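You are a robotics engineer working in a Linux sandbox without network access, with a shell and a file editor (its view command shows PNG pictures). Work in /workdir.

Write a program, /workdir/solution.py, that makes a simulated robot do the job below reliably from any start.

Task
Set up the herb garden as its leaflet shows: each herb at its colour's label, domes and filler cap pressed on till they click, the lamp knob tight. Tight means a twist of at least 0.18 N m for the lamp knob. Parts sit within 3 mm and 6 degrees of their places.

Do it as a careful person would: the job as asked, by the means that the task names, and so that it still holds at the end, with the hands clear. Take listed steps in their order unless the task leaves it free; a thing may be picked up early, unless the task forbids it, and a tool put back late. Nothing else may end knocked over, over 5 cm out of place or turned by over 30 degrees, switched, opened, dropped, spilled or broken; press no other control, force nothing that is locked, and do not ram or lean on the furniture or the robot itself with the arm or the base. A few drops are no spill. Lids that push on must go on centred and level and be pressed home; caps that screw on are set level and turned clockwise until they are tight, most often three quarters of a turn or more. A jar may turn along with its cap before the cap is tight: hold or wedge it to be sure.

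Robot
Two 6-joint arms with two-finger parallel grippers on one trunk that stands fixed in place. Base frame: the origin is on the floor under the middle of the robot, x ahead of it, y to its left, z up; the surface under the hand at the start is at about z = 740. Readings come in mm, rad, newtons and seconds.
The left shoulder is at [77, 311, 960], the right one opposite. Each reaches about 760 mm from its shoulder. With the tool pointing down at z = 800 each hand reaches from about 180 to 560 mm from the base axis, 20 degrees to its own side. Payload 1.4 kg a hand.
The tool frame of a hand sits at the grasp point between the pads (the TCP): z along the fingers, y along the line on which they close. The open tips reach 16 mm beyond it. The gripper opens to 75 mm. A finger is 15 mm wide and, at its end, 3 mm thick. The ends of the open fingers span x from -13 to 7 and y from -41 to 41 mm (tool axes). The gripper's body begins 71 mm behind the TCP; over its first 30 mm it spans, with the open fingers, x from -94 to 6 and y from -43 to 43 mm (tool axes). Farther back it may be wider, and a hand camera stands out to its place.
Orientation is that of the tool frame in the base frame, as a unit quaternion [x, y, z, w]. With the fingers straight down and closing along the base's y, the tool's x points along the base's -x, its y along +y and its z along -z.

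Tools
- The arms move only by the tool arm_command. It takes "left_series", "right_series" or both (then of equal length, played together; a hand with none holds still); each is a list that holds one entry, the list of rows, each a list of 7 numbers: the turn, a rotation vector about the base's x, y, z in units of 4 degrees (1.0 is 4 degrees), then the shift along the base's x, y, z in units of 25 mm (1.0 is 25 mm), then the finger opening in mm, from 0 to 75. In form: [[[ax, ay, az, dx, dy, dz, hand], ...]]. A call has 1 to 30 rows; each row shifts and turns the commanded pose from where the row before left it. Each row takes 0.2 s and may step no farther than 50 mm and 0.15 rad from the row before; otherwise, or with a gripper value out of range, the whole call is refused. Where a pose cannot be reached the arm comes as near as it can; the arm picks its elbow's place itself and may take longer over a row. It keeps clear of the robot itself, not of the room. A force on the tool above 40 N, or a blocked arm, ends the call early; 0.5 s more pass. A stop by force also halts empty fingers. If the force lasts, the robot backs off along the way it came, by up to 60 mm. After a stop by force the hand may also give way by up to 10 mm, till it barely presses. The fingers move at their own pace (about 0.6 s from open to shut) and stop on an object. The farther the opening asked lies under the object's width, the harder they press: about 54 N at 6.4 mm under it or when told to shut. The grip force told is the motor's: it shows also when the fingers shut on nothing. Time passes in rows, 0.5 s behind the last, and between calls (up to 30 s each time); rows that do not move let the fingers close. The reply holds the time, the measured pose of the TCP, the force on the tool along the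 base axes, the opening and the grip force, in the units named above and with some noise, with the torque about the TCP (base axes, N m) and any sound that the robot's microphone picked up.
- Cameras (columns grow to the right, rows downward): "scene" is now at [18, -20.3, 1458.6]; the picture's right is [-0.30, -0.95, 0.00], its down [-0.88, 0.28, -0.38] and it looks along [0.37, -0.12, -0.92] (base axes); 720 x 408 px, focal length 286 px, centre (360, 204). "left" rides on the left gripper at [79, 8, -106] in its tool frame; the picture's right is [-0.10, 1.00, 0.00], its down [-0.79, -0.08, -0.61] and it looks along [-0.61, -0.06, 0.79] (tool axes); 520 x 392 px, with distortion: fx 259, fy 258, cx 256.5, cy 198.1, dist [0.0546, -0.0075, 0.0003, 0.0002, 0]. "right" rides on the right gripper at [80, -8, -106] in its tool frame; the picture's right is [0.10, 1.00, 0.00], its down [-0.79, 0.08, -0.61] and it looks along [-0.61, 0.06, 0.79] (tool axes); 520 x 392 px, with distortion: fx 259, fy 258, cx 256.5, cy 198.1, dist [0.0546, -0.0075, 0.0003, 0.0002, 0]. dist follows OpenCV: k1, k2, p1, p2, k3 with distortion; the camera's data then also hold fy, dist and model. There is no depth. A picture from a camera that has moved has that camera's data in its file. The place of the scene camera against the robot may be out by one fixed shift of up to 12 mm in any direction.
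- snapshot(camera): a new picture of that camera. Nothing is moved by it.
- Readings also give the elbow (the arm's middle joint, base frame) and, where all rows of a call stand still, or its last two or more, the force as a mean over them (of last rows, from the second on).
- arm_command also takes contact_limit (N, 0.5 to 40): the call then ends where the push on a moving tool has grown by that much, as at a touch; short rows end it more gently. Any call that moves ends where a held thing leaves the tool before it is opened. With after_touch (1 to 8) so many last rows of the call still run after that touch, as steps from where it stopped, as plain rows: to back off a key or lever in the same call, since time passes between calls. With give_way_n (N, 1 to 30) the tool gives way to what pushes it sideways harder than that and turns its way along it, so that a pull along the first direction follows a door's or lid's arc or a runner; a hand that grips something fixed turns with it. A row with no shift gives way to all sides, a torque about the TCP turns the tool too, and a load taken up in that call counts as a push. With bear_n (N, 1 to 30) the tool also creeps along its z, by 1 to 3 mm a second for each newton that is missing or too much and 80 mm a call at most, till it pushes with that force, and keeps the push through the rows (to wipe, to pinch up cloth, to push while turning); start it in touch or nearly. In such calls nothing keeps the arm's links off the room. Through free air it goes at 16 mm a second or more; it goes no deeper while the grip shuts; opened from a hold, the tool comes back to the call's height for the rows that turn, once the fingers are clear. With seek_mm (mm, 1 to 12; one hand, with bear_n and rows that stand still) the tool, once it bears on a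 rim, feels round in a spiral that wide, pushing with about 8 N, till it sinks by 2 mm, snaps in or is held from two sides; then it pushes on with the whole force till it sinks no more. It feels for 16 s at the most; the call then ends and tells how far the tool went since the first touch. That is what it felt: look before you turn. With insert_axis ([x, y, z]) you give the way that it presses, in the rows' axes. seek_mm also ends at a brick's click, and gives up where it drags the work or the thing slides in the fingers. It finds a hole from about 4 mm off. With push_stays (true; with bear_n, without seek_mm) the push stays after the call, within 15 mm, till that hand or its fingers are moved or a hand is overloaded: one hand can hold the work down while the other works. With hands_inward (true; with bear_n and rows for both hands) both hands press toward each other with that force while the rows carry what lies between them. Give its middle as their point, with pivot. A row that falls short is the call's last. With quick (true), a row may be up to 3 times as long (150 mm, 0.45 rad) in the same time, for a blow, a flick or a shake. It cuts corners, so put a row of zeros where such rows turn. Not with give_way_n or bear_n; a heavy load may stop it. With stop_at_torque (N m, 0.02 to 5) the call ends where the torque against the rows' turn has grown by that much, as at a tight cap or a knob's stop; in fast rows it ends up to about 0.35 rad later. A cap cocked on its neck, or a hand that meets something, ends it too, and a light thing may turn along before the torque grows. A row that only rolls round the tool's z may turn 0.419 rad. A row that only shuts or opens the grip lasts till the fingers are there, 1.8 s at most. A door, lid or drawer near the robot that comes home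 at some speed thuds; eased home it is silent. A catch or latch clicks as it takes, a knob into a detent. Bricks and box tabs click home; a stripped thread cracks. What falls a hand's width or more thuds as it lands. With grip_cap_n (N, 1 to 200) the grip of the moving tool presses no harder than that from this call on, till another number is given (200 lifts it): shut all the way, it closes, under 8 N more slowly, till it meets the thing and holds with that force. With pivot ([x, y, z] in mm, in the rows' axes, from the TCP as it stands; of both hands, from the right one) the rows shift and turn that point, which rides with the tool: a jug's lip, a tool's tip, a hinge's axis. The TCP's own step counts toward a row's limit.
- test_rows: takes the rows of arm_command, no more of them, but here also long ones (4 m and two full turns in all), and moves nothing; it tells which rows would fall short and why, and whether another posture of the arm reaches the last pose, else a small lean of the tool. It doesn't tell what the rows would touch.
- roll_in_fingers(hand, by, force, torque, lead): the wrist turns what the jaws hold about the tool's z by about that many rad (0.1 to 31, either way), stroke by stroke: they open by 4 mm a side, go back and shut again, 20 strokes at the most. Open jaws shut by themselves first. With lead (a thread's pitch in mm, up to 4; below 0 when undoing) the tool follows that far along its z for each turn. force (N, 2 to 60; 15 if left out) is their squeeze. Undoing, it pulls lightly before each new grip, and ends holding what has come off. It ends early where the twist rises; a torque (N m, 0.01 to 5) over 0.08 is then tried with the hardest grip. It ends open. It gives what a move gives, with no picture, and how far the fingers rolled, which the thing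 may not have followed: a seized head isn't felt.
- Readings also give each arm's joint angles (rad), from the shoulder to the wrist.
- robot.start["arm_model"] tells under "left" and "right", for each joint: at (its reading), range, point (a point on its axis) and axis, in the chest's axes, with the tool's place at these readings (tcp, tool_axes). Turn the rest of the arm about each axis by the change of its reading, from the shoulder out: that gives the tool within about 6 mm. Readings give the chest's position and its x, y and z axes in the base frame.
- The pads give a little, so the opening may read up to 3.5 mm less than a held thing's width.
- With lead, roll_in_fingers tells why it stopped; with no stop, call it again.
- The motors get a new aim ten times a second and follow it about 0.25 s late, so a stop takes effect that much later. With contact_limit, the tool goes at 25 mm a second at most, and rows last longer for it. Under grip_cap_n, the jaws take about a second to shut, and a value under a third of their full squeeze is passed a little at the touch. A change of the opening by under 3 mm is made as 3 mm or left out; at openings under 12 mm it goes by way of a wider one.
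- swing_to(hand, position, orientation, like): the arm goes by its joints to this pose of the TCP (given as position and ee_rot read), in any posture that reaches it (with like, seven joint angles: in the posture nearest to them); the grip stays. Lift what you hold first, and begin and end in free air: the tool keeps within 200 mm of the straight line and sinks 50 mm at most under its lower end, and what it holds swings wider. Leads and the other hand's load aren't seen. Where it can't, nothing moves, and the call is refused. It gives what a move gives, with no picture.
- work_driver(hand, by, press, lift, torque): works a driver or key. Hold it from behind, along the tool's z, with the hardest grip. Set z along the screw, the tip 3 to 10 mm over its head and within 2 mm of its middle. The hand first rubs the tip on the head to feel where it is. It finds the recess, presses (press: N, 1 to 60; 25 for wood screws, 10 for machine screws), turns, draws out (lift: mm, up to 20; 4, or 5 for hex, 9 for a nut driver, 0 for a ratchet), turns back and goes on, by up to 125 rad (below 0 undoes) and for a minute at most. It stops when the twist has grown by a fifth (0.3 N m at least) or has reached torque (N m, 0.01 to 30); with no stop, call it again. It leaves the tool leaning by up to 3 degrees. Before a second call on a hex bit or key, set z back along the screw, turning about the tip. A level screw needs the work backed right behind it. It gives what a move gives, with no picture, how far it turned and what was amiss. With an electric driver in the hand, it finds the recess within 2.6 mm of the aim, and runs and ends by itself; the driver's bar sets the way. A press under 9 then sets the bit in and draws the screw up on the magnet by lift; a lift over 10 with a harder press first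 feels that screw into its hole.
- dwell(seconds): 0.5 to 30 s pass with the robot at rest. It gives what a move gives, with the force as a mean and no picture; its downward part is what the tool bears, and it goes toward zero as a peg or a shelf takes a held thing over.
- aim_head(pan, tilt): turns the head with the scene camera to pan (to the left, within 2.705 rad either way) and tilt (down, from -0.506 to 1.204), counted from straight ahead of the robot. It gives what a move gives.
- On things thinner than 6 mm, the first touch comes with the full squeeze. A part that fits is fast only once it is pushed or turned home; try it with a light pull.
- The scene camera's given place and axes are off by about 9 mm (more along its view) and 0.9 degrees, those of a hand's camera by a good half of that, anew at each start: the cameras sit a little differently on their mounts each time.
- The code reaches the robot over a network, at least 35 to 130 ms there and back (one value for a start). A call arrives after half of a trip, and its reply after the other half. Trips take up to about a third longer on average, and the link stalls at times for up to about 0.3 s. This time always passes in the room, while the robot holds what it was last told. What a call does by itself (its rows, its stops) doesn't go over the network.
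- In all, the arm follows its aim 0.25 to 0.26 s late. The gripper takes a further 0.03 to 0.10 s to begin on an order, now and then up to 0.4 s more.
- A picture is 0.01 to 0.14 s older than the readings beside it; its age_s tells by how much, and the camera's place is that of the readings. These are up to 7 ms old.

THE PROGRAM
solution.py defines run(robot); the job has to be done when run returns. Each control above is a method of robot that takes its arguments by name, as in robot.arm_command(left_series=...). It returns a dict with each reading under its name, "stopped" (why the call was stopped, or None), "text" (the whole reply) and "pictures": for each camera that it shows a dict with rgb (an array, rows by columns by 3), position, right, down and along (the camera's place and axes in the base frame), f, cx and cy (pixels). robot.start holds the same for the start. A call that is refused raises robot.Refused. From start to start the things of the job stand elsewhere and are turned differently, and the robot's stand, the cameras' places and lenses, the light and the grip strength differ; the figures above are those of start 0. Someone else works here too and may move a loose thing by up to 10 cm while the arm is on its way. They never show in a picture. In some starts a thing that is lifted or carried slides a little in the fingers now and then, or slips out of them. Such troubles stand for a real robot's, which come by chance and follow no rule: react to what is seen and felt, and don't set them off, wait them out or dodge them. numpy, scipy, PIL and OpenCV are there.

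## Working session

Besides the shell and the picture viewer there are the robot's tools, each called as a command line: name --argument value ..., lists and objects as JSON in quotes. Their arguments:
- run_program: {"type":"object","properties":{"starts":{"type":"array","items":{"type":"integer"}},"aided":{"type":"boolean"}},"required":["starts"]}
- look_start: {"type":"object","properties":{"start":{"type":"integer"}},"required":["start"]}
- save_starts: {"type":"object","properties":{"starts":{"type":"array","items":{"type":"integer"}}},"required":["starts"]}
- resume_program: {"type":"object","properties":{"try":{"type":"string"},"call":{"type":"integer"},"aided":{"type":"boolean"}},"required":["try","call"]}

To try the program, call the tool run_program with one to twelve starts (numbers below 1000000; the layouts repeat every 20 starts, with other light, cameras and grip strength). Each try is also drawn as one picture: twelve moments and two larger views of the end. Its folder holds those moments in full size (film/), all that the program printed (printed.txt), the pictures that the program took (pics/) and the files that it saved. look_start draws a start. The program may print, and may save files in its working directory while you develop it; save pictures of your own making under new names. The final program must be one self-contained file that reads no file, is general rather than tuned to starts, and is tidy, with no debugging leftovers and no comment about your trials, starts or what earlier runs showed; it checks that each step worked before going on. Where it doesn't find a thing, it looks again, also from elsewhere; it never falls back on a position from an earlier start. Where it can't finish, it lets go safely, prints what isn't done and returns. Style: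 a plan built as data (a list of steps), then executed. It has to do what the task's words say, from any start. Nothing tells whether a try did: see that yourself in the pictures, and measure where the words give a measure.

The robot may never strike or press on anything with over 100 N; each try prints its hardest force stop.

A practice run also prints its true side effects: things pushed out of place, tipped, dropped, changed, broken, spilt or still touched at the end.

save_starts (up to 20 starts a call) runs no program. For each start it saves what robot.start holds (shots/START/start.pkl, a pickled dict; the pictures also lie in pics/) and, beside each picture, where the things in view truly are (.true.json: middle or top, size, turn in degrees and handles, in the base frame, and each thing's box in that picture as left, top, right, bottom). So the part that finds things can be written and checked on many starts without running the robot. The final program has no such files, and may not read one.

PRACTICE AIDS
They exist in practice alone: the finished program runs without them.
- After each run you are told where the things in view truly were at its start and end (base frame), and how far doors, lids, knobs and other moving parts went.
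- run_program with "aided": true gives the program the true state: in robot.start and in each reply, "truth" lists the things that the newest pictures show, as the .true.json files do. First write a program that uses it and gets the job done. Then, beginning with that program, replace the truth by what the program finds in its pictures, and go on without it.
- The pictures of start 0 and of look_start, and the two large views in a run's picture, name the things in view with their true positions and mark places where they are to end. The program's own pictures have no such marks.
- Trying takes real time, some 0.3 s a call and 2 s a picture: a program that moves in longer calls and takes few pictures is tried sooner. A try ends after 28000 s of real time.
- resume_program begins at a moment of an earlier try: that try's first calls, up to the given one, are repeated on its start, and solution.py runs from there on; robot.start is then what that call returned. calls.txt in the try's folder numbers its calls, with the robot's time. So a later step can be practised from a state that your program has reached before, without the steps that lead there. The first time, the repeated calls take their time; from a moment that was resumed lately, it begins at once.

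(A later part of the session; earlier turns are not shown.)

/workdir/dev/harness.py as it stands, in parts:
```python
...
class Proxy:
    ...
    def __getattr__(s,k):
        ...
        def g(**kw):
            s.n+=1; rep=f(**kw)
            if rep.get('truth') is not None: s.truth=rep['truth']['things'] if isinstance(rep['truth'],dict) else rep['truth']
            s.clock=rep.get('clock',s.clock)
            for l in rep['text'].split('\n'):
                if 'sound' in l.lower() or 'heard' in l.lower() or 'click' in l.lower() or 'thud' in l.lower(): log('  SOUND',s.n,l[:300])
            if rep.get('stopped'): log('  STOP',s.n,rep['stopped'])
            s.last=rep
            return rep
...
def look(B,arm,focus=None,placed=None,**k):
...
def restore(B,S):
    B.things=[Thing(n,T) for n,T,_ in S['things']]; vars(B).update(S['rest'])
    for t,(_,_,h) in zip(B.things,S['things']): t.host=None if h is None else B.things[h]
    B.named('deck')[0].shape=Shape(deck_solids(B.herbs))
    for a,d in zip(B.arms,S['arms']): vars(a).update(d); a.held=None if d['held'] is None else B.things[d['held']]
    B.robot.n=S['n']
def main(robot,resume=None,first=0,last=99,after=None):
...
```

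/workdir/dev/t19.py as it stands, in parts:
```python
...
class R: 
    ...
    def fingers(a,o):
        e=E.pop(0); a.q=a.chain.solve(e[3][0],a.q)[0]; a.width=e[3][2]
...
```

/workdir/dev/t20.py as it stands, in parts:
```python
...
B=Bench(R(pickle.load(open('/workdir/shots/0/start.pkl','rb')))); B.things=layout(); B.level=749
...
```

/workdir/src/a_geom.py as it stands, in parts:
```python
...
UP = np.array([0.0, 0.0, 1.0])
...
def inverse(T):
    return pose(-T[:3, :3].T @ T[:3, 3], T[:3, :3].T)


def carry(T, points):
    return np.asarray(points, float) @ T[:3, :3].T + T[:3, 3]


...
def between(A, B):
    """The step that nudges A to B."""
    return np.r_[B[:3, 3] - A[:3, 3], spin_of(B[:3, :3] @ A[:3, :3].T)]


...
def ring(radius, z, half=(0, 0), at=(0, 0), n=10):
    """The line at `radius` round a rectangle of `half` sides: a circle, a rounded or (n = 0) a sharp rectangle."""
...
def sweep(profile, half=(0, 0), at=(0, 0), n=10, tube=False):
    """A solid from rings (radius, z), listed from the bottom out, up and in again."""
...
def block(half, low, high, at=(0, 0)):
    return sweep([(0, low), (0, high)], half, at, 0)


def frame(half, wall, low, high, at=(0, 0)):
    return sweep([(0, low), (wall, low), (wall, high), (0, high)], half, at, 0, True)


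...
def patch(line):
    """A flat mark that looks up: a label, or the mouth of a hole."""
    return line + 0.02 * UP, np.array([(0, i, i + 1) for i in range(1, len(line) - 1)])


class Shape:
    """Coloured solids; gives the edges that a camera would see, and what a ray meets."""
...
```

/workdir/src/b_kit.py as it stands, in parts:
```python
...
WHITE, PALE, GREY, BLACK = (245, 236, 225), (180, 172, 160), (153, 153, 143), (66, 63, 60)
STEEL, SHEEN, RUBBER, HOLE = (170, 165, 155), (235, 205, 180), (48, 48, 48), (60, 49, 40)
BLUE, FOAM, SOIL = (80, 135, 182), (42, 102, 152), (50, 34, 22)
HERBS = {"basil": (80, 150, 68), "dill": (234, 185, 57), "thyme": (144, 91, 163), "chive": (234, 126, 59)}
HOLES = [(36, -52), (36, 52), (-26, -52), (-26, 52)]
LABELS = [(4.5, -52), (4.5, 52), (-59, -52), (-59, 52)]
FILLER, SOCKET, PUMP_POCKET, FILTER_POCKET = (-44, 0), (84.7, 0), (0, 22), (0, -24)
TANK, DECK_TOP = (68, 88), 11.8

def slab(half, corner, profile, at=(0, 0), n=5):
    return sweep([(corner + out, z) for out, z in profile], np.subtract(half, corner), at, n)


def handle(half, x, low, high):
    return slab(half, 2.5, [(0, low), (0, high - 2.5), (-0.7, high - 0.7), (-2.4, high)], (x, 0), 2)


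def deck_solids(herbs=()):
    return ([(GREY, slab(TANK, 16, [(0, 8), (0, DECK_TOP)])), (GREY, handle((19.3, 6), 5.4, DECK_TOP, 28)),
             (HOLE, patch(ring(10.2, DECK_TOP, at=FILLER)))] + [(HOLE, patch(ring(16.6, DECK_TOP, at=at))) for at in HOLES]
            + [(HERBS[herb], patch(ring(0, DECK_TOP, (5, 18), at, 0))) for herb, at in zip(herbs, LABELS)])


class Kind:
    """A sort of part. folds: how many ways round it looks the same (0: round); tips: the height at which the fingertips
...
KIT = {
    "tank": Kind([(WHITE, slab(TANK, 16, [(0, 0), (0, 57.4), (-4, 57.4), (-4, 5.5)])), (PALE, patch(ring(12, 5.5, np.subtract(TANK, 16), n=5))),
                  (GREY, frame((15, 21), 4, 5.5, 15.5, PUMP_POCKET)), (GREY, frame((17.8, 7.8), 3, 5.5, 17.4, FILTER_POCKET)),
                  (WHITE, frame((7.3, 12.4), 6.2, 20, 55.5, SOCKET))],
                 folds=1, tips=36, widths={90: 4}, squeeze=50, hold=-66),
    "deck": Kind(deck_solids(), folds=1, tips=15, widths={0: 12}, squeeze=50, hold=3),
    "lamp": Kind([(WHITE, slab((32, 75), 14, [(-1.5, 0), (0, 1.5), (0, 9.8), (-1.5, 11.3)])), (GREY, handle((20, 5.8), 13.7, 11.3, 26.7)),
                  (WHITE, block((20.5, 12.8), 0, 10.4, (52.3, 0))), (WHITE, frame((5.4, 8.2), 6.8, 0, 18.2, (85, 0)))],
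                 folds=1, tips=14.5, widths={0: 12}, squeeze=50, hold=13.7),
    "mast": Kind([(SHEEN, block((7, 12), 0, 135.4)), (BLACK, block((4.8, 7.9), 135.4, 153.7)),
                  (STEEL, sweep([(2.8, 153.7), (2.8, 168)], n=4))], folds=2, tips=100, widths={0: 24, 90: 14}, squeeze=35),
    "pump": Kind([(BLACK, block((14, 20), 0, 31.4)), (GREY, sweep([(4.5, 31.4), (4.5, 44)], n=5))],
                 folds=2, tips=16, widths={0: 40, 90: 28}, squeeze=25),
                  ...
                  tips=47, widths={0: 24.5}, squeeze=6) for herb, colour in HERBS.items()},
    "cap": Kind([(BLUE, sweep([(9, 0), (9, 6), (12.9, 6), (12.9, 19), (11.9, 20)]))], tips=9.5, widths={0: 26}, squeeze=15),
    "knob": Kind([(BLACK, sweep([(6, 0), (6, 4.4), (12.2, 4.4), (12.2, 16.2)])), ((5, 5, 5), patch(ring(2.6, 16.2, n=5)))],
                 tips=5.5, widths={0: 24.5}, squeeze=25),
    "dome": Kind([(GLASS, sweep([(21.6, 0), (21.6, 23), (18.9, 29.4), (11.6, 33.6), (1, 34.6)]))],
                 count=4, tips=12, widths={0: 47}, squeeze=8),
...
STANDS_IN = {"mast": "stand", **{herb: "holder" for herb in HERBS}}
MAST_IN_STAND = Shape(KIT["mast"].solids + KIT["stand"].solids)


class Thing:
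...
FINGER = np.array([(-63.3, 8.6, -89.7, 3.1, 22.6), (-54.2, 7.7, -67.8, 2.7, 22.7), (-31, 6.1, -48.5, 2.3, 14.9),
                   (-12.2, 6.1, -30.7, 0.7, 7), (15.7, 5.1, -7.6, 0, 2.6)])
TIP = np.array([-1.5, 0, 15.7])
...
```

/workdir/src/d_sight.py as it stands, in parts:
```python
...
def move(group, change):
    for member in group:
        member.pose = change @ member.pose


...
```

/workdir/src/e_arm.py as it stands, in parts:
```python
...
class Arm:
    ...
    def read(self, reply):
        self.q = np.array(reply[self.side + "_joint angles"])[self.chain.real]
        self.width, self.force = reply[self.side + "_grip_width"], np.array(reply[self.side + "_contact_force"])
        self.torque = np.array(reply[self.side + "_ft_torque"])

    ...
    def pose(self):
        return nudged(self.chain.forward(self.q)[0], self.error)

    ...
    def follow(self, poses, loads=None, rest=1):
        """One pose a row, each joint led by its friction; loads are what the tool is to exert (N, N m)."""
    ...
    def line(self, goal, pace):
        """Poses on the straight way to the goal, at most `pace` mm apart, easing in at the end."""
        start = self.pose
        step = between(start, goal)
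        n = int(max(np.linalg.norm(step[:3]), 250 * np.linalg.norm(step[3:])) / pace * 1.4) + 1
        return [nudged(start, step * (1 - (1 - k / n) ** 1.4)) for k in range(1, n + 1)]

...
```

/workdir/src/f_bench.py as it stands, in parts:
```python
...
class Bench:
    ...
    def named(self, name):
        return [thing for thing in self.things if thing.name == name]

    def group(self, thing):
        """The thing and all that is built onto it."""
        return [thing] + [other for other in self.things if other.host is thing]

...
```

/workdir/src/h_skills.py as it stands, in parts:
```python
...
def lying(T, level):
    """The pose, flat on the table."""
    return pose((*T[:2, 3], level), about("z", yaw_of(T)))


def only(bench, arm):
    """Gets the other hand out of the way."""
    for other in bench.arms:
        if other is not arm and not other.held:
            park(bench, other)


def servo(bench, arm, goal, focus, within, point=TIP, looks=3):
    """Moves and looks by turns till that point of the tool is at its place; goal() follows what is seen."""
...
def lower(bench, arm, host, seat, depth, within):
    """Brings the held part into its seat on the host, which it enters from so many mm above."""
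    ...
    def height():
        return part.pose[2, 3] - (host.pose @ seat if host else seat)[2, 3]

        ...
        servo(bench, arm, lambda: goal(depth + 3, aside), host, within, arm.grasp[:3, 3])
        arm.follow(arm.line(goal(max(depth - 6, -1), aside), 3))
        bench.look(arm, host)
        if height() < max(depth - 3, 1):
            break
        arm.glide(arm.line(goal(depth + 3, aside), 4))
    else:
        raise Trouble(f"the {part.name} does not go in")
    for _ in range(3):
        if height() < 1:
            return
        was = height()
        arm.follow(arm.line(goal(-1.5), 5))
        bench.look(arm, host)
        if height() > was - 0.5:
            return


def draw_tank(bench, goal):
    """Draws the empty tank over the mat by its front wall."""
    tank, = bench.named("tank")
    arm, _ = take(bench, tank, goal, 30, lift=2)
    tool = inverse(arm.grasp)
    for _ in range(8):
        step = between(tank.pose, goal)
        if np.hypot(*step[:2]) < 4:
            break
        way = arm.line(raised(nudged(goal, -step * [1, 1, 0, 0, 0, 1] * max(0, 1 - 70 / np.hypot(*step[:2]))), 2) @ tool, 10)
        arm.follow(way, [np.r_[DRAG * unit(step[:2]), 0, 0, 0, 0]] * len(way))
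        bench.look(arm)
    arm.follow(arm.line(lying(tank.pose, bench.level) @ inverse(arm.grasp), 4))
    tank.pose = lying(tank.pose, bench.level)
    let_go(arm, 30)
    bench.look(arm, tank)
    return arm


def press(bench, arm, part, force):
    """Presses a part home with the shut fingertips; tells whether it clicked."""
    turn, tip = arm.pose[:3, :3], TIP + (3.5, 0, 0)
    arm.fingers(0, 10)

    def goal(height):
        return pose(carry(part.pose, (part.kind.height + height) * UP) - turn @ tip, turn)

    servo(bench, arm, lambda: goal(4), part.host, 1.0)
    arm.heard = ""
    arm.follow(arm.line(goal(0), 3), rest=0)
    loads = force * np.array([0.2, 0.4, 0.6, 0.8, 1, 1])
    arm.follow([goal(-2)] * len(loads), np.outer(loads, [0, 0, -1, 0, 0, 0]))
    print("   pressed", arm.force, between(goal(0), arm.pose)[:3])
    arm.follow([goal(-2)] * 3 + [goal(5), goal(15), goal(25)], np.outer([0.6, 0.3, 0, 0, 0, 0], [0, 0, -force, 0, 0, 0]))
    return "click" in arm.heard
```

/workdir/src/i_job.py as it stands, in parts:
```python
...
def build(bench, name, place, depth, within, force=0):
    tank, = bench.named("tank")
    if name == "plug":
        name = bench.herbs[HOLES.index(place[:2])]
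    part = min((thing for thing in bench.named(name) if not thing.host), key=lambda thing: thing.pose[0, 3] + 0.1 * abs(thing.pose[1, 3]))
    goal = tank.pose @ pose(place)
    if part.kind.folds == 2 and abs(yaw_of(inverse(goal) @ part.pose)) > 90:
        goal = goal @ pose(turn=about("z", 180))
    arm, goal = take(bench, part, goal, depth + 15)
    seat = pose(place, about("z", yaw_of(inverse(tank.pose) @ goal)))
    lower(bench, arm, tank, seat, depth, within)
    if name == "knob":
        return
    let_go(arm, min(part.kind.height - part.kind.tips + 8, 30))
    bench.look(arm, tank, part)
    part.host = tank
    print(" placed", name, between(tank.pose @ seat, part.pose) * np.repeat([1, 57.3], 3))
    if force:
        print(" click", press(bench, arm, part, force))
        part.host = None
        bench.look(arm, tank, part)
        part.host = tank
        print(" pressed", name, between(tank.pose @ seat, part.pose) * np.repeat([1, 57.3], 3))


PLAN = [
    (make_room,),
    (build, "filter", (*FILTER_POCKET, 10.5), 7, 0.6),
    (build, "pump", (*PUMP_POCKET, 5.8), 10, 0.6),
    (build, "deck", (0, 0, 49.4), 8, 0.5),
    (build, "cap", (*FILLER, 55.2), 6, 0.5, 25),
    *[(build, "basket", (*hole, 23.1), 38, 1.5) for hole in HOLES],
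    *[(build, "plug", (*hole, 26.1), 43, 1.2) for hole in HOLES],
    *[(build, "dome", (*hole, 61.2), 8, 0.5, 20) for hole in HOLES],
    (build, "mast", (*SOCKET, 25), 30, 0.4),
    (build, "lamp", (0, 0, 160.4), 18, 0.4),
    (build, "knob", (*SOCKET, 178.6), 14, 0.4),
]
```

View /workdir/pics/m.png

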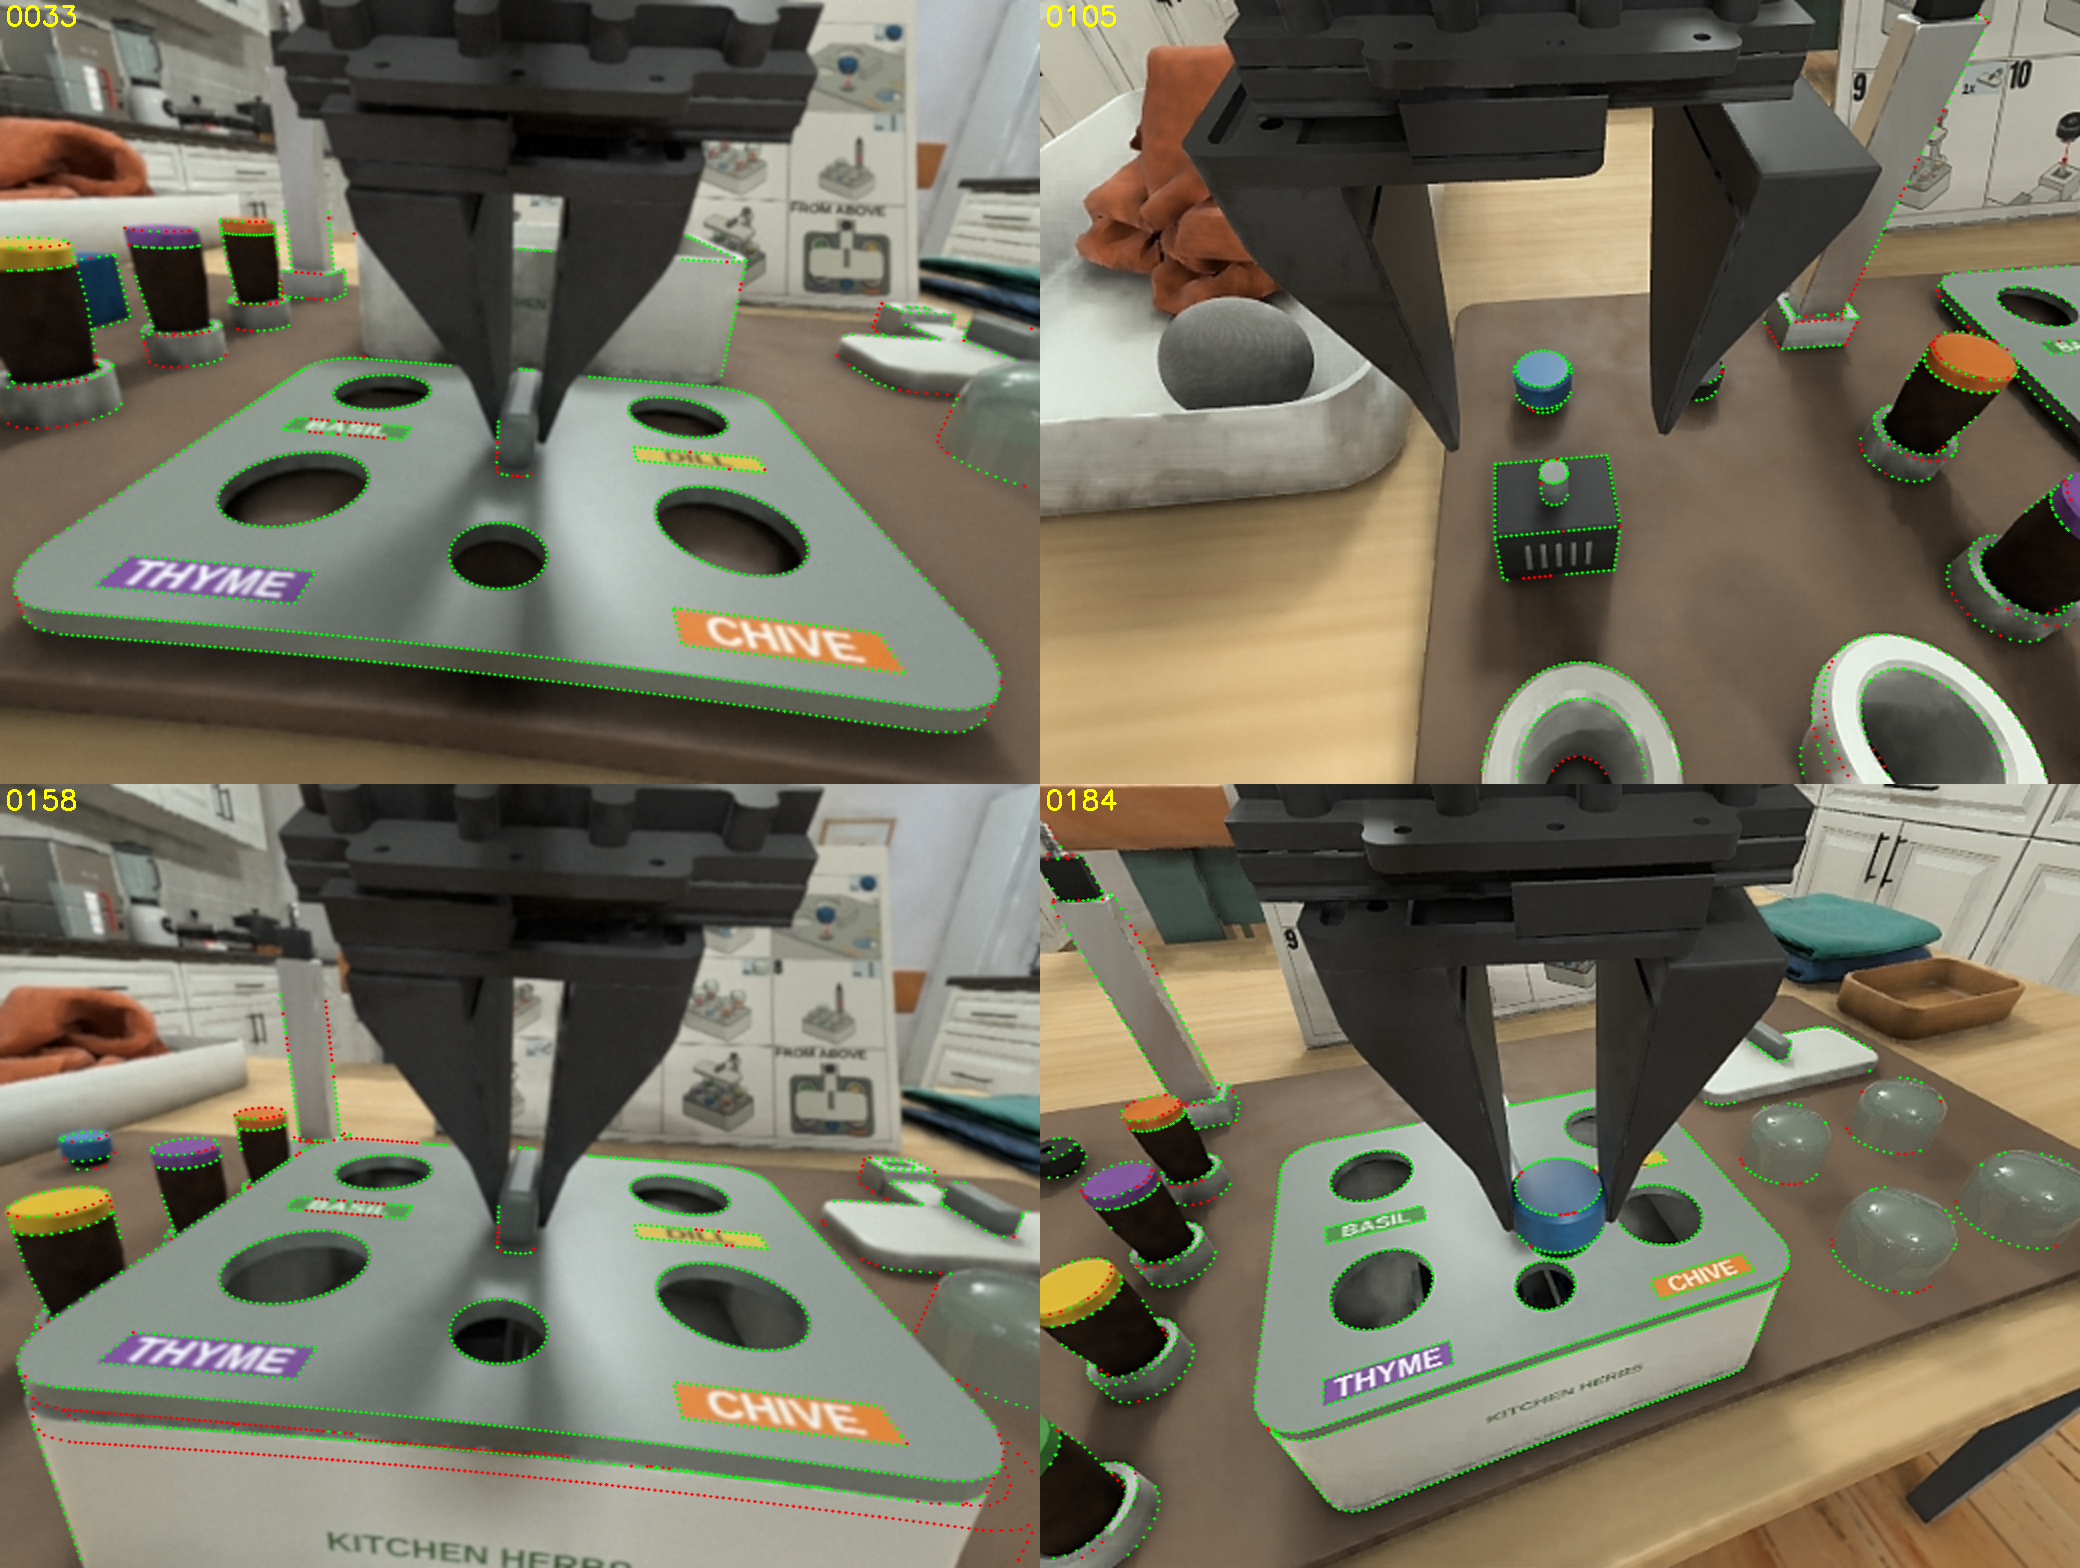

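```bash
cd /workdir; python - <<'E'
import re
s=open('src/b_kit.py').read()
def R(a,b):
    global s
    assert a in s,a
    s=s.replace(a,b)
R('HOLES = [(36, -52), (36, 52), (-26, -52), (-26, 52)]','HOLES = [(36, -52), (36, 52), (-26.2, -52), (-26.2, 52)]')
R('LABELS = [(4.5, -52), (4.5, 52), (-59, -52), (-59, 52)]','LABELS = [(5.2, -52.2), (5.2, 52.2), (-58.4, -52.2), (-58.4, 52.2)]')
R('(-44, 0), (84.7, 0), (0, 22), (0, -24)\nTANK, DECK_TOP = (68, 88), 11.8','(-44.2, 0), (85, 0), (0, 22), (0, -24)\nTANK, RIM, FLOOR, DECK_TOP = (68.2, 88.3), 57.2, 5.3, 11.5')
R('[(0, 8), (0, DECK_TOP)])), (GREY, handle((19.3, 6), 5.4, DECK_TOP, 28))','[(0, 6.5), (0, DECK_TOP)])), (GREY, handle((19, 5), 6, DECK_TOP, 29))')
R('(5, 18), at, 0','(4.1, 18), at, 0')
R('''Kind([(WHITE, slab(TANK, 16, [(0, 0), (0, 57.4), (-4, 57.4), (-4, 5.5)])), (PALE, patch(ring(12, 5.5, np.subtract(TANK, 16), n=5))),
                  (GREY, frame((15, 21), 4, 5.5, 15.5, PUMP_POCKET)), (GREY, frame((17.8, 7.8), 3, 5.5, 17.4, FILTER_POCKET)),
                  (WHITE, frame((7.3, 12.4), 6.2, 20, 55.5, SOCKET))],''','''Kind([(WHITE, slab(TANK, 16, [(0, 0), (0, RIM), (-4, RIM), (-4, FLOOR)])), (WHITE, frame((7.2, 12.5), 6.3, 20, 55.4, SOCKET)),
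                  (PALE, patch(ring(12, FLOOR, np.subtract(TANK, 16), n=5))),
                  (GREY, frame((15, 21), 4, FLOOR, 15.1, PUMP_POCKET)), (GREY, frame((17.8, 7.9), 3, FLOOR, 17, FILTER_POCKET))],''')
R('tips=15, widths={0: 12}, squeeze=50, hold=3','tips=15, widths={0: 10}, squeeze=50, hold=3')
R('''slab((32, 75), 14, [(-1.5, 0), (0, 1.5), (0, 9.8), (-1.5, 11.3)])), (GREY, handle((20, 5.8), 13.7, 11.3, 26.7)),
                  (WHITE, block((20.5, 12.8), 0, 10.4, (52.3, 0))), (WHITE, frame((5.4, 8.2), 6.8, 0, 18.2, (85, 0)))],
                 folds=1, tips=14.5, widths={0: 12}''','''slab((31.5, 74.8), 14, [(-1.5, 0), (0, 1.5), (0, 10.2), (-1.5, 11.7)])), (GREY, handle((20.5, 5.1), 13.4, 11.7, 26.8)),
                  (WHITE, block((20.8, 13), 0, 10.6, (52, 0))), (WHITE, frame((5.4, 8.2), 6.9, 0, 18.2, SOCKET))],
                 folds=1, tips=14.5, widths={0: 10}''')
R('block((14, 20), 0, 31.4)), (GREY, sweep([(4.5, 31.4)','block((14, 19.8), 0, 31.2)), (GREY, sweep([(4.5, 31.2)')
R('Kind([(BLUE, sweep([(9, 0), (9, 6), (12.9, 6), (12.9, 19), (11.9, 20)]))], tips=9.5','Kind([(BLUE, sweep([(12.9, 7.2), (12.9, 18), (11.5, 20)])), (RUBBER, sweep([(9.2, 0), (9.2, 7.2)]))], tips=10')
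R('[(21.6, 0), (21.6, 23), (18.9, 29.4), (11.6, 33.6), (1, 34.6)]','[(23.3, 0), (22, 23), (18.8, 29.4), (11.7, 33.9), (1, 35.5)]')
R('''KIT["stand"].solids)
''','''KIT["stand"].solids)
TANK_IN_SHADE = Shape(KIT["tank"].solids[:2] + [(HOLE, patch(ring(16, RIM, np.subtract(TANK, 16), n=5)))])
''')
open('src/b_kit.py','w').write(s)

s=open('src/h_skills.py').read()
a=s.index('    for _ in range(3):\n        if height() < 1:'); b=s.index('def draw_tank')
s=s[:a]+'''    for push in (0, 2, 4, 6):
        if height() < 1:
            return
        way = arm.line(goal(-1.5), 5)
        arm.follow(way + way[-1:], downward([0] * len(way) + [push]))
        bench.look(arm, host)
    arm.follow([goal(height())])


'''+s[b:]
R('def only(bench','''def downward(forces):
    return np.outer(forces, [0, 0, -1, 0, 0, 0])


def only(bench''')
a=s.index('def press(')
s=s[:a]+'''def press(bench, arm, part, force):
    """Presses a part home with the shut fingertips; tells whether it clicked."""
    turn = arm.pose[:3, :3]
    tip = min((np.array([x, 0, TIP[2]]) for x in FINGER[-1, 1:3]), key=lambda corner: (turn @ corner)[2])
    arm.fingers(0, 10)

    def goal(height):
        return pose(carry(part.pose, (part.kind.height + height) * UP) - turn @ tip, turn)

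    servo(bench, arm, lambda: goal(4), part.host, 1.0)
    arm.heard = ""
    arm.follow(arm.line(goal(-1), 3), rest=0)
    for load in np.arange(8, force + 1, 4):
        arm.follow([goal(-2)] * 2, downward([load - 2, load]))
        print("   pressed", load, arm.force, between(goal(0), arm.pose)[:3], "click" in arm.heard)
        if "click" in arm.heard:
            break
    arm.follow([goal(-2)] * 3 + [goal(5), goal(15), goal(25)], downward(load * np.array([0.6, 0.3, 0, 0, 0, 0])))
    return "click" in arm.heard
'''
open('src/h_skills.py','w').write(s)

s=open('src/i_job.py').read()
R('''    lower(bench, arm, tank, seat, depth, within)
''','''    if name == "deck":
        tank.shape = TANK_IN_SHADE
    lower(bench, arm, tank, seat, depth, within)
''')
R('''    if force:
''','''    if name == "deck":
        move([thing for thing in bench.group(tank) if thing is not part], lying(part.pose, bench.level) @ inverse(tank.pose))
        part.pose = tank.pose @ seat
    if force:
''')
a=s.index('PLAN = [')
s=s[:a]+'''PLAN = [
    (make_room,),
    (build, "filter", (*FILTER_POCKET, 5.5), 11.5, 0.6),
    (build, "pump", (*PUMP_POCKET, 5.5), 10, 0.6),
    (build, "deck", (0, 0, 50.7), 7, 0.6),
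    (build, "cap", (*FILLER, 55), 7.2, 0.5, 32),
    *[(build, "basket", (*hole, 24.1), 38, 1.5) for hole in HOLES],
    *[(build, "plug", (*hole, 27.1), 43, 1.2) for hole in HOLES],
    *[(build, "dome", (*hole, 62.2), 8, 0.5, 32) for hole in HOLES],
    (build, "mast", (*SOCKET, 25), 30, 0.4),
    (build, "lamp", (0, 0, 160.4), 18, 0.4),
    (build, "knob", (*SOCKET, 178.6), 14, 0.4),
]
'''
open('src/i_job.py','w').write(s)
s=open('dev/harness.py').read()
R("    B.named('deck')[0].shape=Shape(deck_solids(B.herbs))\n","    B.named('deck')[0].shape=Shape(deck_solids(B.herbs))\n    if B.named('deck')[0].host: B.named('tank')[0].shape=TANK_IN_SHADE\n")
R("if 'sound' in l.lower() or","if 'sound' in l.lower() or 'crack' in l.lower() or")
open('dev/harness.py','w').write(s)
E
cat > solution.py <<'E'
import sys; sys.path[:0]=['/workdir/src','/workdir/dev']
import harness
def run(robot):
    harness.main(robot,last=13)
E
cd dev; cat t19.py | head -30; OMP_NUM_THREADS=1 python t20.py | tail -22
```

```text
from vis import *
from f_bench import *
TRUE['knob']=[(582,195)]
print(len(hand_points(30)))
class R: 
    def __init__(s,st): s.start=st
for s in map(int,sys.argv[1:]):
    st=pickle.load(open(f'/workdir/shots/{s}/start.pkl','rb')); B=Bench(R(st))
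    L=pickle.load(open(f'/workdir/runs/010_start{s}/log.pkl','rb')); t0=time.time()
    Q=[Picture(L[i][2]) for i in (0,1,2,3,5,6,7)]; E=[L[i] for i in (1,2,3,5,6,7)]
    B.robot.aim_head=lambda **k:None
    Arm.glide=lambda *a:None
    def fingers(a,o):
        e=E.pop(0); a.q=a.chain.solve(e[3][0],a.q)[0]; a.width=e[3][2]
    Arm.fingers=fingers; B.snap=lambda c:Q.pop(0) if c!='scene' or len(Q)==7 else Picture(L[0][2])
    g=B.gather
    def gather(p,sc=()):
        g(p,sc); print(B.lacking(),end=' ')
    B.gather=gather
    B.survey()
    D=np.array([t.pose[:2,3]-min(TRUE[t.name],key=lambda q:np.hypot(*(q-t.pose[:2,3]))) for t in B.things])
    print(s,'level %.1f'%B.level,D.mean(0),D.std(0),np.abs(D-D.mean(0)).max(0),B.herbs,[round(yaw_of(t.pose)) for t in B.things if t.kind.folds],'%.0fs'%(time.time()-t0))
tank left tilt 24 yaw -90 -> -90 w 4 room [16.] [16.] 0.1s
deck right tilt 24 yaw -0 -> -0 w 10 room [16.] [16.] 0.1s
filter left tilt 9 yaw -0 -> -0 w 14 room [16.] [14.5] 0.2s
pump left tilt 9 yaw -0 -> -0 w 40 room [16.] [6.] 0.2s
deck right tilt 24 yaw -0 -> -0 w 10 room [16.] [16.] 0.1s
cap left tilt 12 yaw -0 -> -0 w 26 room [16.] [12.28] 0.5s
basket left tilt 18 yaw -15 -> -30 w 41 room [16.] [10.68] 0.5s
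basket left tilt 9 yaw -0 -> -15 w 41 room [16.] [10.68] 0.5s
basket left tilt 9 yaw -15 -> -30 w 41 room [16.] [10.68] 0.5s
basket left tilt 9 yaw -0 -> -15 w 41 room [16.] [10.] 0.4s
dill right tilt 18 yaw 45 -> 15 w 24 room [16.] [11.6] 0.5s
basil left tilt 9 yaw -15 -> -15 w 24 room [16.] [11.6] 0.6s
chive left tilt 12 yaw -75 -> -30 w 24 room [16.] [11.6] 0.6s
thyme left tilt 9 yaw -15 -> -15 w 24 room [16.] [11.6] 0.5s
dome right tilt 9 yaw 15 -> 15 w 47 room [16.] [10.] 0.5s
dome right tilt 9 yaw -0 -> 15 w 47 room [16.] [10.] 0.5s
dome right tilt 9 yaw -0 -> 15 w 47 room [16.] [10.] 0.5s
dome right tilt 9 yaw -0 -> 30 w 47 room [16.] [10.] 0.5s
mast left tilt 30 yaw -0 -> -0 w 24 room [16.] [16.] 0.2s
lamp right tilt 12 yaw -0 -> -0 w 10 room [16.] [16.] 0.1s
knob left tilt 27 yaw -0 -> -30 w 24 room [13.5] [10.] 0.6s
```

```bash
cd /workdir; sed -i 's/last=13/last=99/' solution.py
```

```text
(no output)
```

run_program --starts '[0,3]' --aided true

```text
start 0: the program ran to its end; ended at 714 s after 524 calls; force stops 0; side effects: hg dome is still touched; picture: runs/015_start0/film.png
truly, at the start (base frame, mm): water pump middle [510.0, 265.0, 771.0], turned -90.0 degrees; pump filter middle [510.0, 191.0, 766.0], turned -90.0 degrees; grow deck middle [393.0, -40.0, 763.0], turned -90.0 degrees; grow basket middle [434.0, 265.0, 773.0], turned -90.0 degrees; basil plug middle [357.0, 118.0, 777.0], turned -90.0 degrees; grow basket middle [434.0, 191.0, 773.0], turned -90.0 degrees; dill plug middle [417.0, 118.0, 777.0], turned -90.0 degrees; grow basket middle [362.0, 265.0, 773.0], turned -90.0 degrees; thyme plug middle [477.0, 118.0, 777.0], turned -90.0 degrees; grow basket middle [362.0, 191.0, 773.0], turned -90.0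 degrees; chive plug middle [537.0, 118.0, 777.0], turned -90.0 degrees; lamp mast middle [617.0, 125.0, 833.0], turned -90.0 degrees; grow lamp middle [570.0, -280.0, 762.0], turned -90.0 degrees; filler cap middle [582.0, 265.0, 759.0], turned -90.0 degrees; grow dome middle [360.0, -215.0, 767.0], turned -90.0 degrees; grow dome middle [360.0, -297.0, 767.0], turned -90.0 degrees
truly, at the end (base frame, mm): grow deck middle [396.0, -38.0, 814.0], turned -90.0 degrees; grow basket middle [370.0, 14.0, 798.0], turned -91.0 degrees; basil plug middle [432.0, 14.0, 806.0], turned -86.0 degrees; grow basket middle [369.0, -91.0, 798.0], turned -105.0 degrees; dill plug middle [432.0, -90.0, 806.0], turned -106.0 degrees; grow basket middle [432.0, 13.0, 798.0], turned -105.0 degrees; thyme plug middle [370.0, 14.0, 806.0], turned -91.0 degrees; grow basket middle [432.0, -90.0, 798.0], turned -109.0 degrees; chive plug middle [369.0, -91.0, 806.0], turned -44.0 degrees; lamp mast middle [617.0, 125.0, 833.0], turned -90.0 degrees; grow lamp middle [570.0, -280.0, 762.0], turned -90.0 degrees; filler cap middle [352.0, -38.0, 814.0], turned -106.0 degrees; grow dome middle [432.0, -90.0, 833.0], turned -90.0 degrees; grow dome middle [432.0, 13.0, 832.0], turned -74.0 degrees; grow dome middle [440.0, -215.0, 767.0], turned -90.0 degrees; grow dome middle [440.0, -297.0, 767.0], turned -90.0 degrees
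0.2]
 placed pump [-1.5  0.2  1.  -0.   0.6 -0.4]
 placed deck [-0.8 -1.   1.1  0.1  0.1  0.1]
 placed cap [-0.7  0.1  1.7 -0.2 -0.2 -0.1]
   pressed 8 [-1.5  0.7  8.8] [ 0.2 -0.6 -0.7] False
   pressed 12 [ 1.2 -1.  14.3] [-0.  -0.1 -1.9] False
   pressed 16 [-1.1 -0.8 15.1] [-0.2 -0.2 -3.6] False
   pressed 20 [-0.8 -0.2 16.6] [-0.3 -0.  -3.6] False
   pressed 24 [-1.   0.8 22.6] [-0.8  0.1 -3.9] False
   pressed 28 [-1.6  0.3 24.3] [-1.5  2.1 -6.2] False
   pressed 32 [ 1.  -0.6 27.5] [-2.3  1.4 -7. ] False
 click False
 pressed cap [-0.8  0.4  1.8 -0.1 -0.8 -0.1]
 placed basket [ 0.6 -0.7 -1.1  0.9  1.8 -0.2]
 placed basket [ 1.9 -1.5 -2.6  0.6  1.8 -0. ]
 placed basket [ 0.5 -0.4 -0.4 -0.6 -1.2 -0.1]
 placed basket [ 3.4 -0.2 -3.3  0.2  1.5  0.1]
 placed dill [ 0.1 -0.8  0.3  0.3  0.5 -0.1]
 placed basil [ 0.6 -2.1 -1.3 -1.4 -0.2 -0.2]
 placed chive [ 1.3 -3.6 -2.1 -1.1  0.1 -0.1]
 placed thyme [-1.9 -0.1  0.7  0.6  2.7  0.1]
 placed dome [ 0.3 -0.3  5.3  0.3  0.1 -0. ]
   pressed 8 [ 1.1 -0.5 10.2] [ 1.3 -0.6 -0.9] False
   pressed 12 [-1.9 -1.5 13.2] [ 0.9  0.2 -1.1] False
   pressed 16 [-2.3 -1.3 16.9] [ 0.7  0.6 -2.5] False
   pressed 20 [ 1.1  0.6 19.2] [ 1.7 -0.8 -2.1] False
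   pressed 24 [-2.   0.  24.1] [ 0.8  0.7 -2.8] False
   pressed 28 [ 0.   0.2 26. ] [-0.8 -0.2 -4.5] False
   pressed 32 [-0.1  0.5 31.4] [-2.1 -1.3 -9.4] False
 click False
 pressed dome [-0.1 -0.7  4.9  0.3  0.2  0. ]
 placed dome [-0.3 -1.9  4.8  0.   1.  -0.3]
   pressed 8 [-1.1  0.8 10. ] [-0.9  0.3  0.3] False
   pressed 12 [-1.5  0.  13. ] [-0.9  0.3 -1.3] False
   pressed 16 [ 0.   0.1 17. ] [-1.  -0.2 -1.6] False
   pressed 20 [-0.2  0.  20.1] [-1.3 -0.5 -2.3] False
   pressed 24 [-0.6 -0.6 24.2] [-2.1 -1.  -3.6] False
   pressed 28 [-2.3 -2.5 27.2] [-2.6 -1.2 -4.5] False
   pressed 32 [-2.2 -0.2 28.5] [-3.2 -1.7 -7.6] False
Traceback (most recent call last):
  File "/workdir/src/i_job.py", line 42, in build
    print(" click", press(bench, arm, part, force))
                    ~~~~~^^^^^^^^^^^^^^^^^^^^^^^^^
  File "/workdir/src/h_skills.py", line 136, in press
    arm.follow([goal(-2)] * 3 + [goal(5), goal(15), goal(25)], downward(load * np.array([0.6, 0.3, 0, 0, 0, 0])))
    ~~~~~~~~~~^^^^^^^^^^^^^^^^^^^^^^^^^^^^^^^^^^^^^^^^^^^^^^^^^^^^^^^^^^^^^^^^^^^^^^^^^^^^^^^^^^^^^^^^^^^^^^^^^^^
  File "/workdir/src/e_arm.py", line 84, in follow
    raise Trouble(f"the {self.side} arm does not reach")
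e_arm.Trouble: the right arm does not reach
calls 524 clock 714 real 1367

start 3: the program ran to its end; ended at 681 s after 524 calls; force stops 0; side effects: hg dome is still touched; picture: runs/015_start3/film.png
truly, at the start (base frame, mm): water pump middle [510.0, 265.0, 771.0], turned -90.0 degrees; pump filter middle [510.0, 191.0, 766.0], turned -90.0 degrees; grow deck middle [393.0, -40.0, 763.0], turned -90.0 degrees; grow basket middle [434.0, 265.0, 773.0], turned -90.0 degrees; basil plug middle [357.0, 118.0, 777.0], turned -90.0 degrees; grow basket middle [434.0, 191.0, 773.0], turned -90.0 degrees; dill plug middle [417.0, 118.0, 777.0], turned -90.0 degrees; grow basket middle [362.0, 265.0, 773.0], turned -90.0 degrees; thyme plug middle [477.0, 118.0, 777.0], turned -90.0 degrees; grow basket middle [362.0, 191.0, 773.0], turned -90.0 degrees; chive plug middle [537.0, 118.0, 777.0], turned -90.0 degrees; lamp mast middle [617.0, 125.0, 833.0], turned -90.0 degrees; grow lamp middle [570.0, -280.0, 762.0], turned -90.0 degrees; filler cap middle [582.0, 265.0, 759.0], turned -90.0 degrees; grow dome middle [360.0, -215.0, 767.0], turned -90.0 degrees; grow dome middle [360.0, -297.0, 767.0], turned -90.0 degrees
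truly, at the end (base frame, mm): grow deck middle [400.0, -35.0, 814.0], turned -90.0 degrees; grow basket middle [374.0, 17.0, 798.0], turned -119.0 degrees; basil plug middle [435.0, 17.0, 806.0], turned -89.0 degrees; grow basket middle [373.0, -87.0, 798.0], turned -105.0 degrees; dill plug middle [435.0, -87.0, 806.0], turned -105.0 degrees; grow basket middle [436.0, 17.0, 798.0], turned -105.0 degrees; thyme plug middle [374.0, 17.0, 806.0], turned -92.0 degrees; grow basket middle [435.0, -87.0, 798.0], turned -105.0 degrees; chive plug middle [372.0, -87.0, 806.0], turned -45.0 degrees; lamp mast middle [617.0, 125.0, 833.0], turned -90.0 degrees; grow lamp middle [570.0, -280.0, 762.0], turned -90.0 degrees; filler cap middle [356.0, -35.0, 814.0], turned -104.0 degrees; grow dome middle [435.0, -87.0, 833.0], turned -90.0 degrees; grow dome middle [436.0, 17.0, 833.0], turned -75.0 degrees; grow dome middle [440.0, -215.0, 767.0], turned -90.0 degrees; grow dome middle [440.0, -297.0, 767.0], turned -90.0 degrees
lter [-0.1  0.5  1.3  1.   1.4 -0.4]
 placed pump [0.3 0.6 0.6 0.1 0.2 0.1]
 placed deck [-0.7 -2.1  1.1  0.   0.1 -0. ]
 placed cap [-0.6  0.1  2.4 -0.3 -0.4 -0. ]
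   pressed 8 [-0.3  0.3  8.7] [-0.5  0.3 -2.2] False
   pressed 12 [ 0.6 -1.7 11.2] [-1.2 -0.  -2.6] False
   pressed 16 [-0.2  1.2 12.7] [-2.  -0.4 -3.5] False
   pressed 20 [-1.   0.3 15.4] [-1.8  0.9 -4.5] False
   pressed 24 [-1.1  0.4 20.1] [-2.7  1.8 -6.4] False
   pressed 28 [ 0.1  0.  22.2] [-3.1  2.2 -6.9] False
   pressed 32 [ 0.1 -1.1 26.3] [-4.1  1.9 -8.3] False
 click False
 pressed cap [-0.9  0.3  1.7 -0.3 -0.6 -0. ]
 placed basket [ 0.7 -1.3 -0.3 -0.4 -1.2 -0. ]
 placed basket [ 1.5 -1.  -0.1 -0.3 -1.7 -0. ]
 placed basket [ 1.1 -0.8 -0.3 -0.5 -1.4 -0.4]
 placed basket [ 1.6 -0.5 -0.6 -0.2 -1.5 -0.3]
 placed dill [-0.4  0.   0.9  0.2  1.6 -0. ]
 placed basil [ 1.8  0.4 -1.5  0.2 -1.1 -0.2]
 placed chive [-1.3 -1.2 -0.5 -0.4  1.   0. ]
 placed thyme [ 2.3 -0.9 -1.1 -0.9 -2.  -0.2]
 placed dome [1.4 0.6 4.2 0.4 0.1 0.5]
   pressed 8 [ 2.7  1.4 11.6] [ 1.4  0.6 -0.6] False
   pressed 12 [ 0.6  0.4 12.8] [ 0.8  0.7 -1.9] False
   pressed 16 [-1.8 -0.6 16.3] [ 1.2  0.1 -2.7] False
   pressed 20 [-1.  -1.1 20.1] [ 0.8  0.6 -2.7] False
   pressed 24 [ 1.3  0.6 22.5] [ 0.6  0.3 -3.3] False
   pressed 28 [-0.1 -0.4 26.9] [-0.9 -0.6 -5.5] False
   pressed 32 [ 0.9  0.9 28.6] [-0.8 -1.5 -6.4] False
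 click False
 pressed dome [ 0.6 -0.3  3.1  0.5  0.2  0.5]
 placed dome [ 1.1  0.7  2.1  0.3  0.4 -0.4]
   pressed 8 [-1.8 -2.1  9.5] [ 0.5 -0.4 -0.8] False
   pressed 12 [-2.  -2.2 11.6] [-0.3 -0.3 -1.4] False
   pressed 16 [-2.  -2.2 12.4] [ 0.4 -0.9 -1.5] False
   pressed 20 [ 0.  -0.2 21.6] [ 0.   0.  -2.6] False
   pressed 24 [-2.8 -0.4 23. ] [ 0.5 -0.8 -3.5] False
   pressed 28 [-2.6 -2.3 23.9] [-1.   0.5 -3.4] False
Traceback (most recent call last):
  File "/workdir/src/h_skills.py", line 132, in press
    arm.follow([goal(-2)] * 2, downward([load - 2, load]))
    ~~~~~~~~~~^^^^^^^^^^^^^^^^^^^^^^^^^^^^^^^^^^^^^^^^^^^^
  File "/workdir/src/e_arm.py", line 93, in follow
    self.play(self.chain.forward(np.array(aims))[0], rest)
    ~~~~~~~~~^^^^^^^^^^^^^^^^^^^^^^^^^^^^^^^^^^^^^^^^^^^^^
  File "/workdir/src/e_arm.py", line 78, in play
    raise Trouble(f"the {self.side} arm stopped: {reply['stopped']}")
e_arm.Trouble: the right arm stopped: stopped in row 3 (right hand): the arm was blocked (hand on something outside); the commanded pose is now the measured one
calls 524 clock 681 real 1301
```

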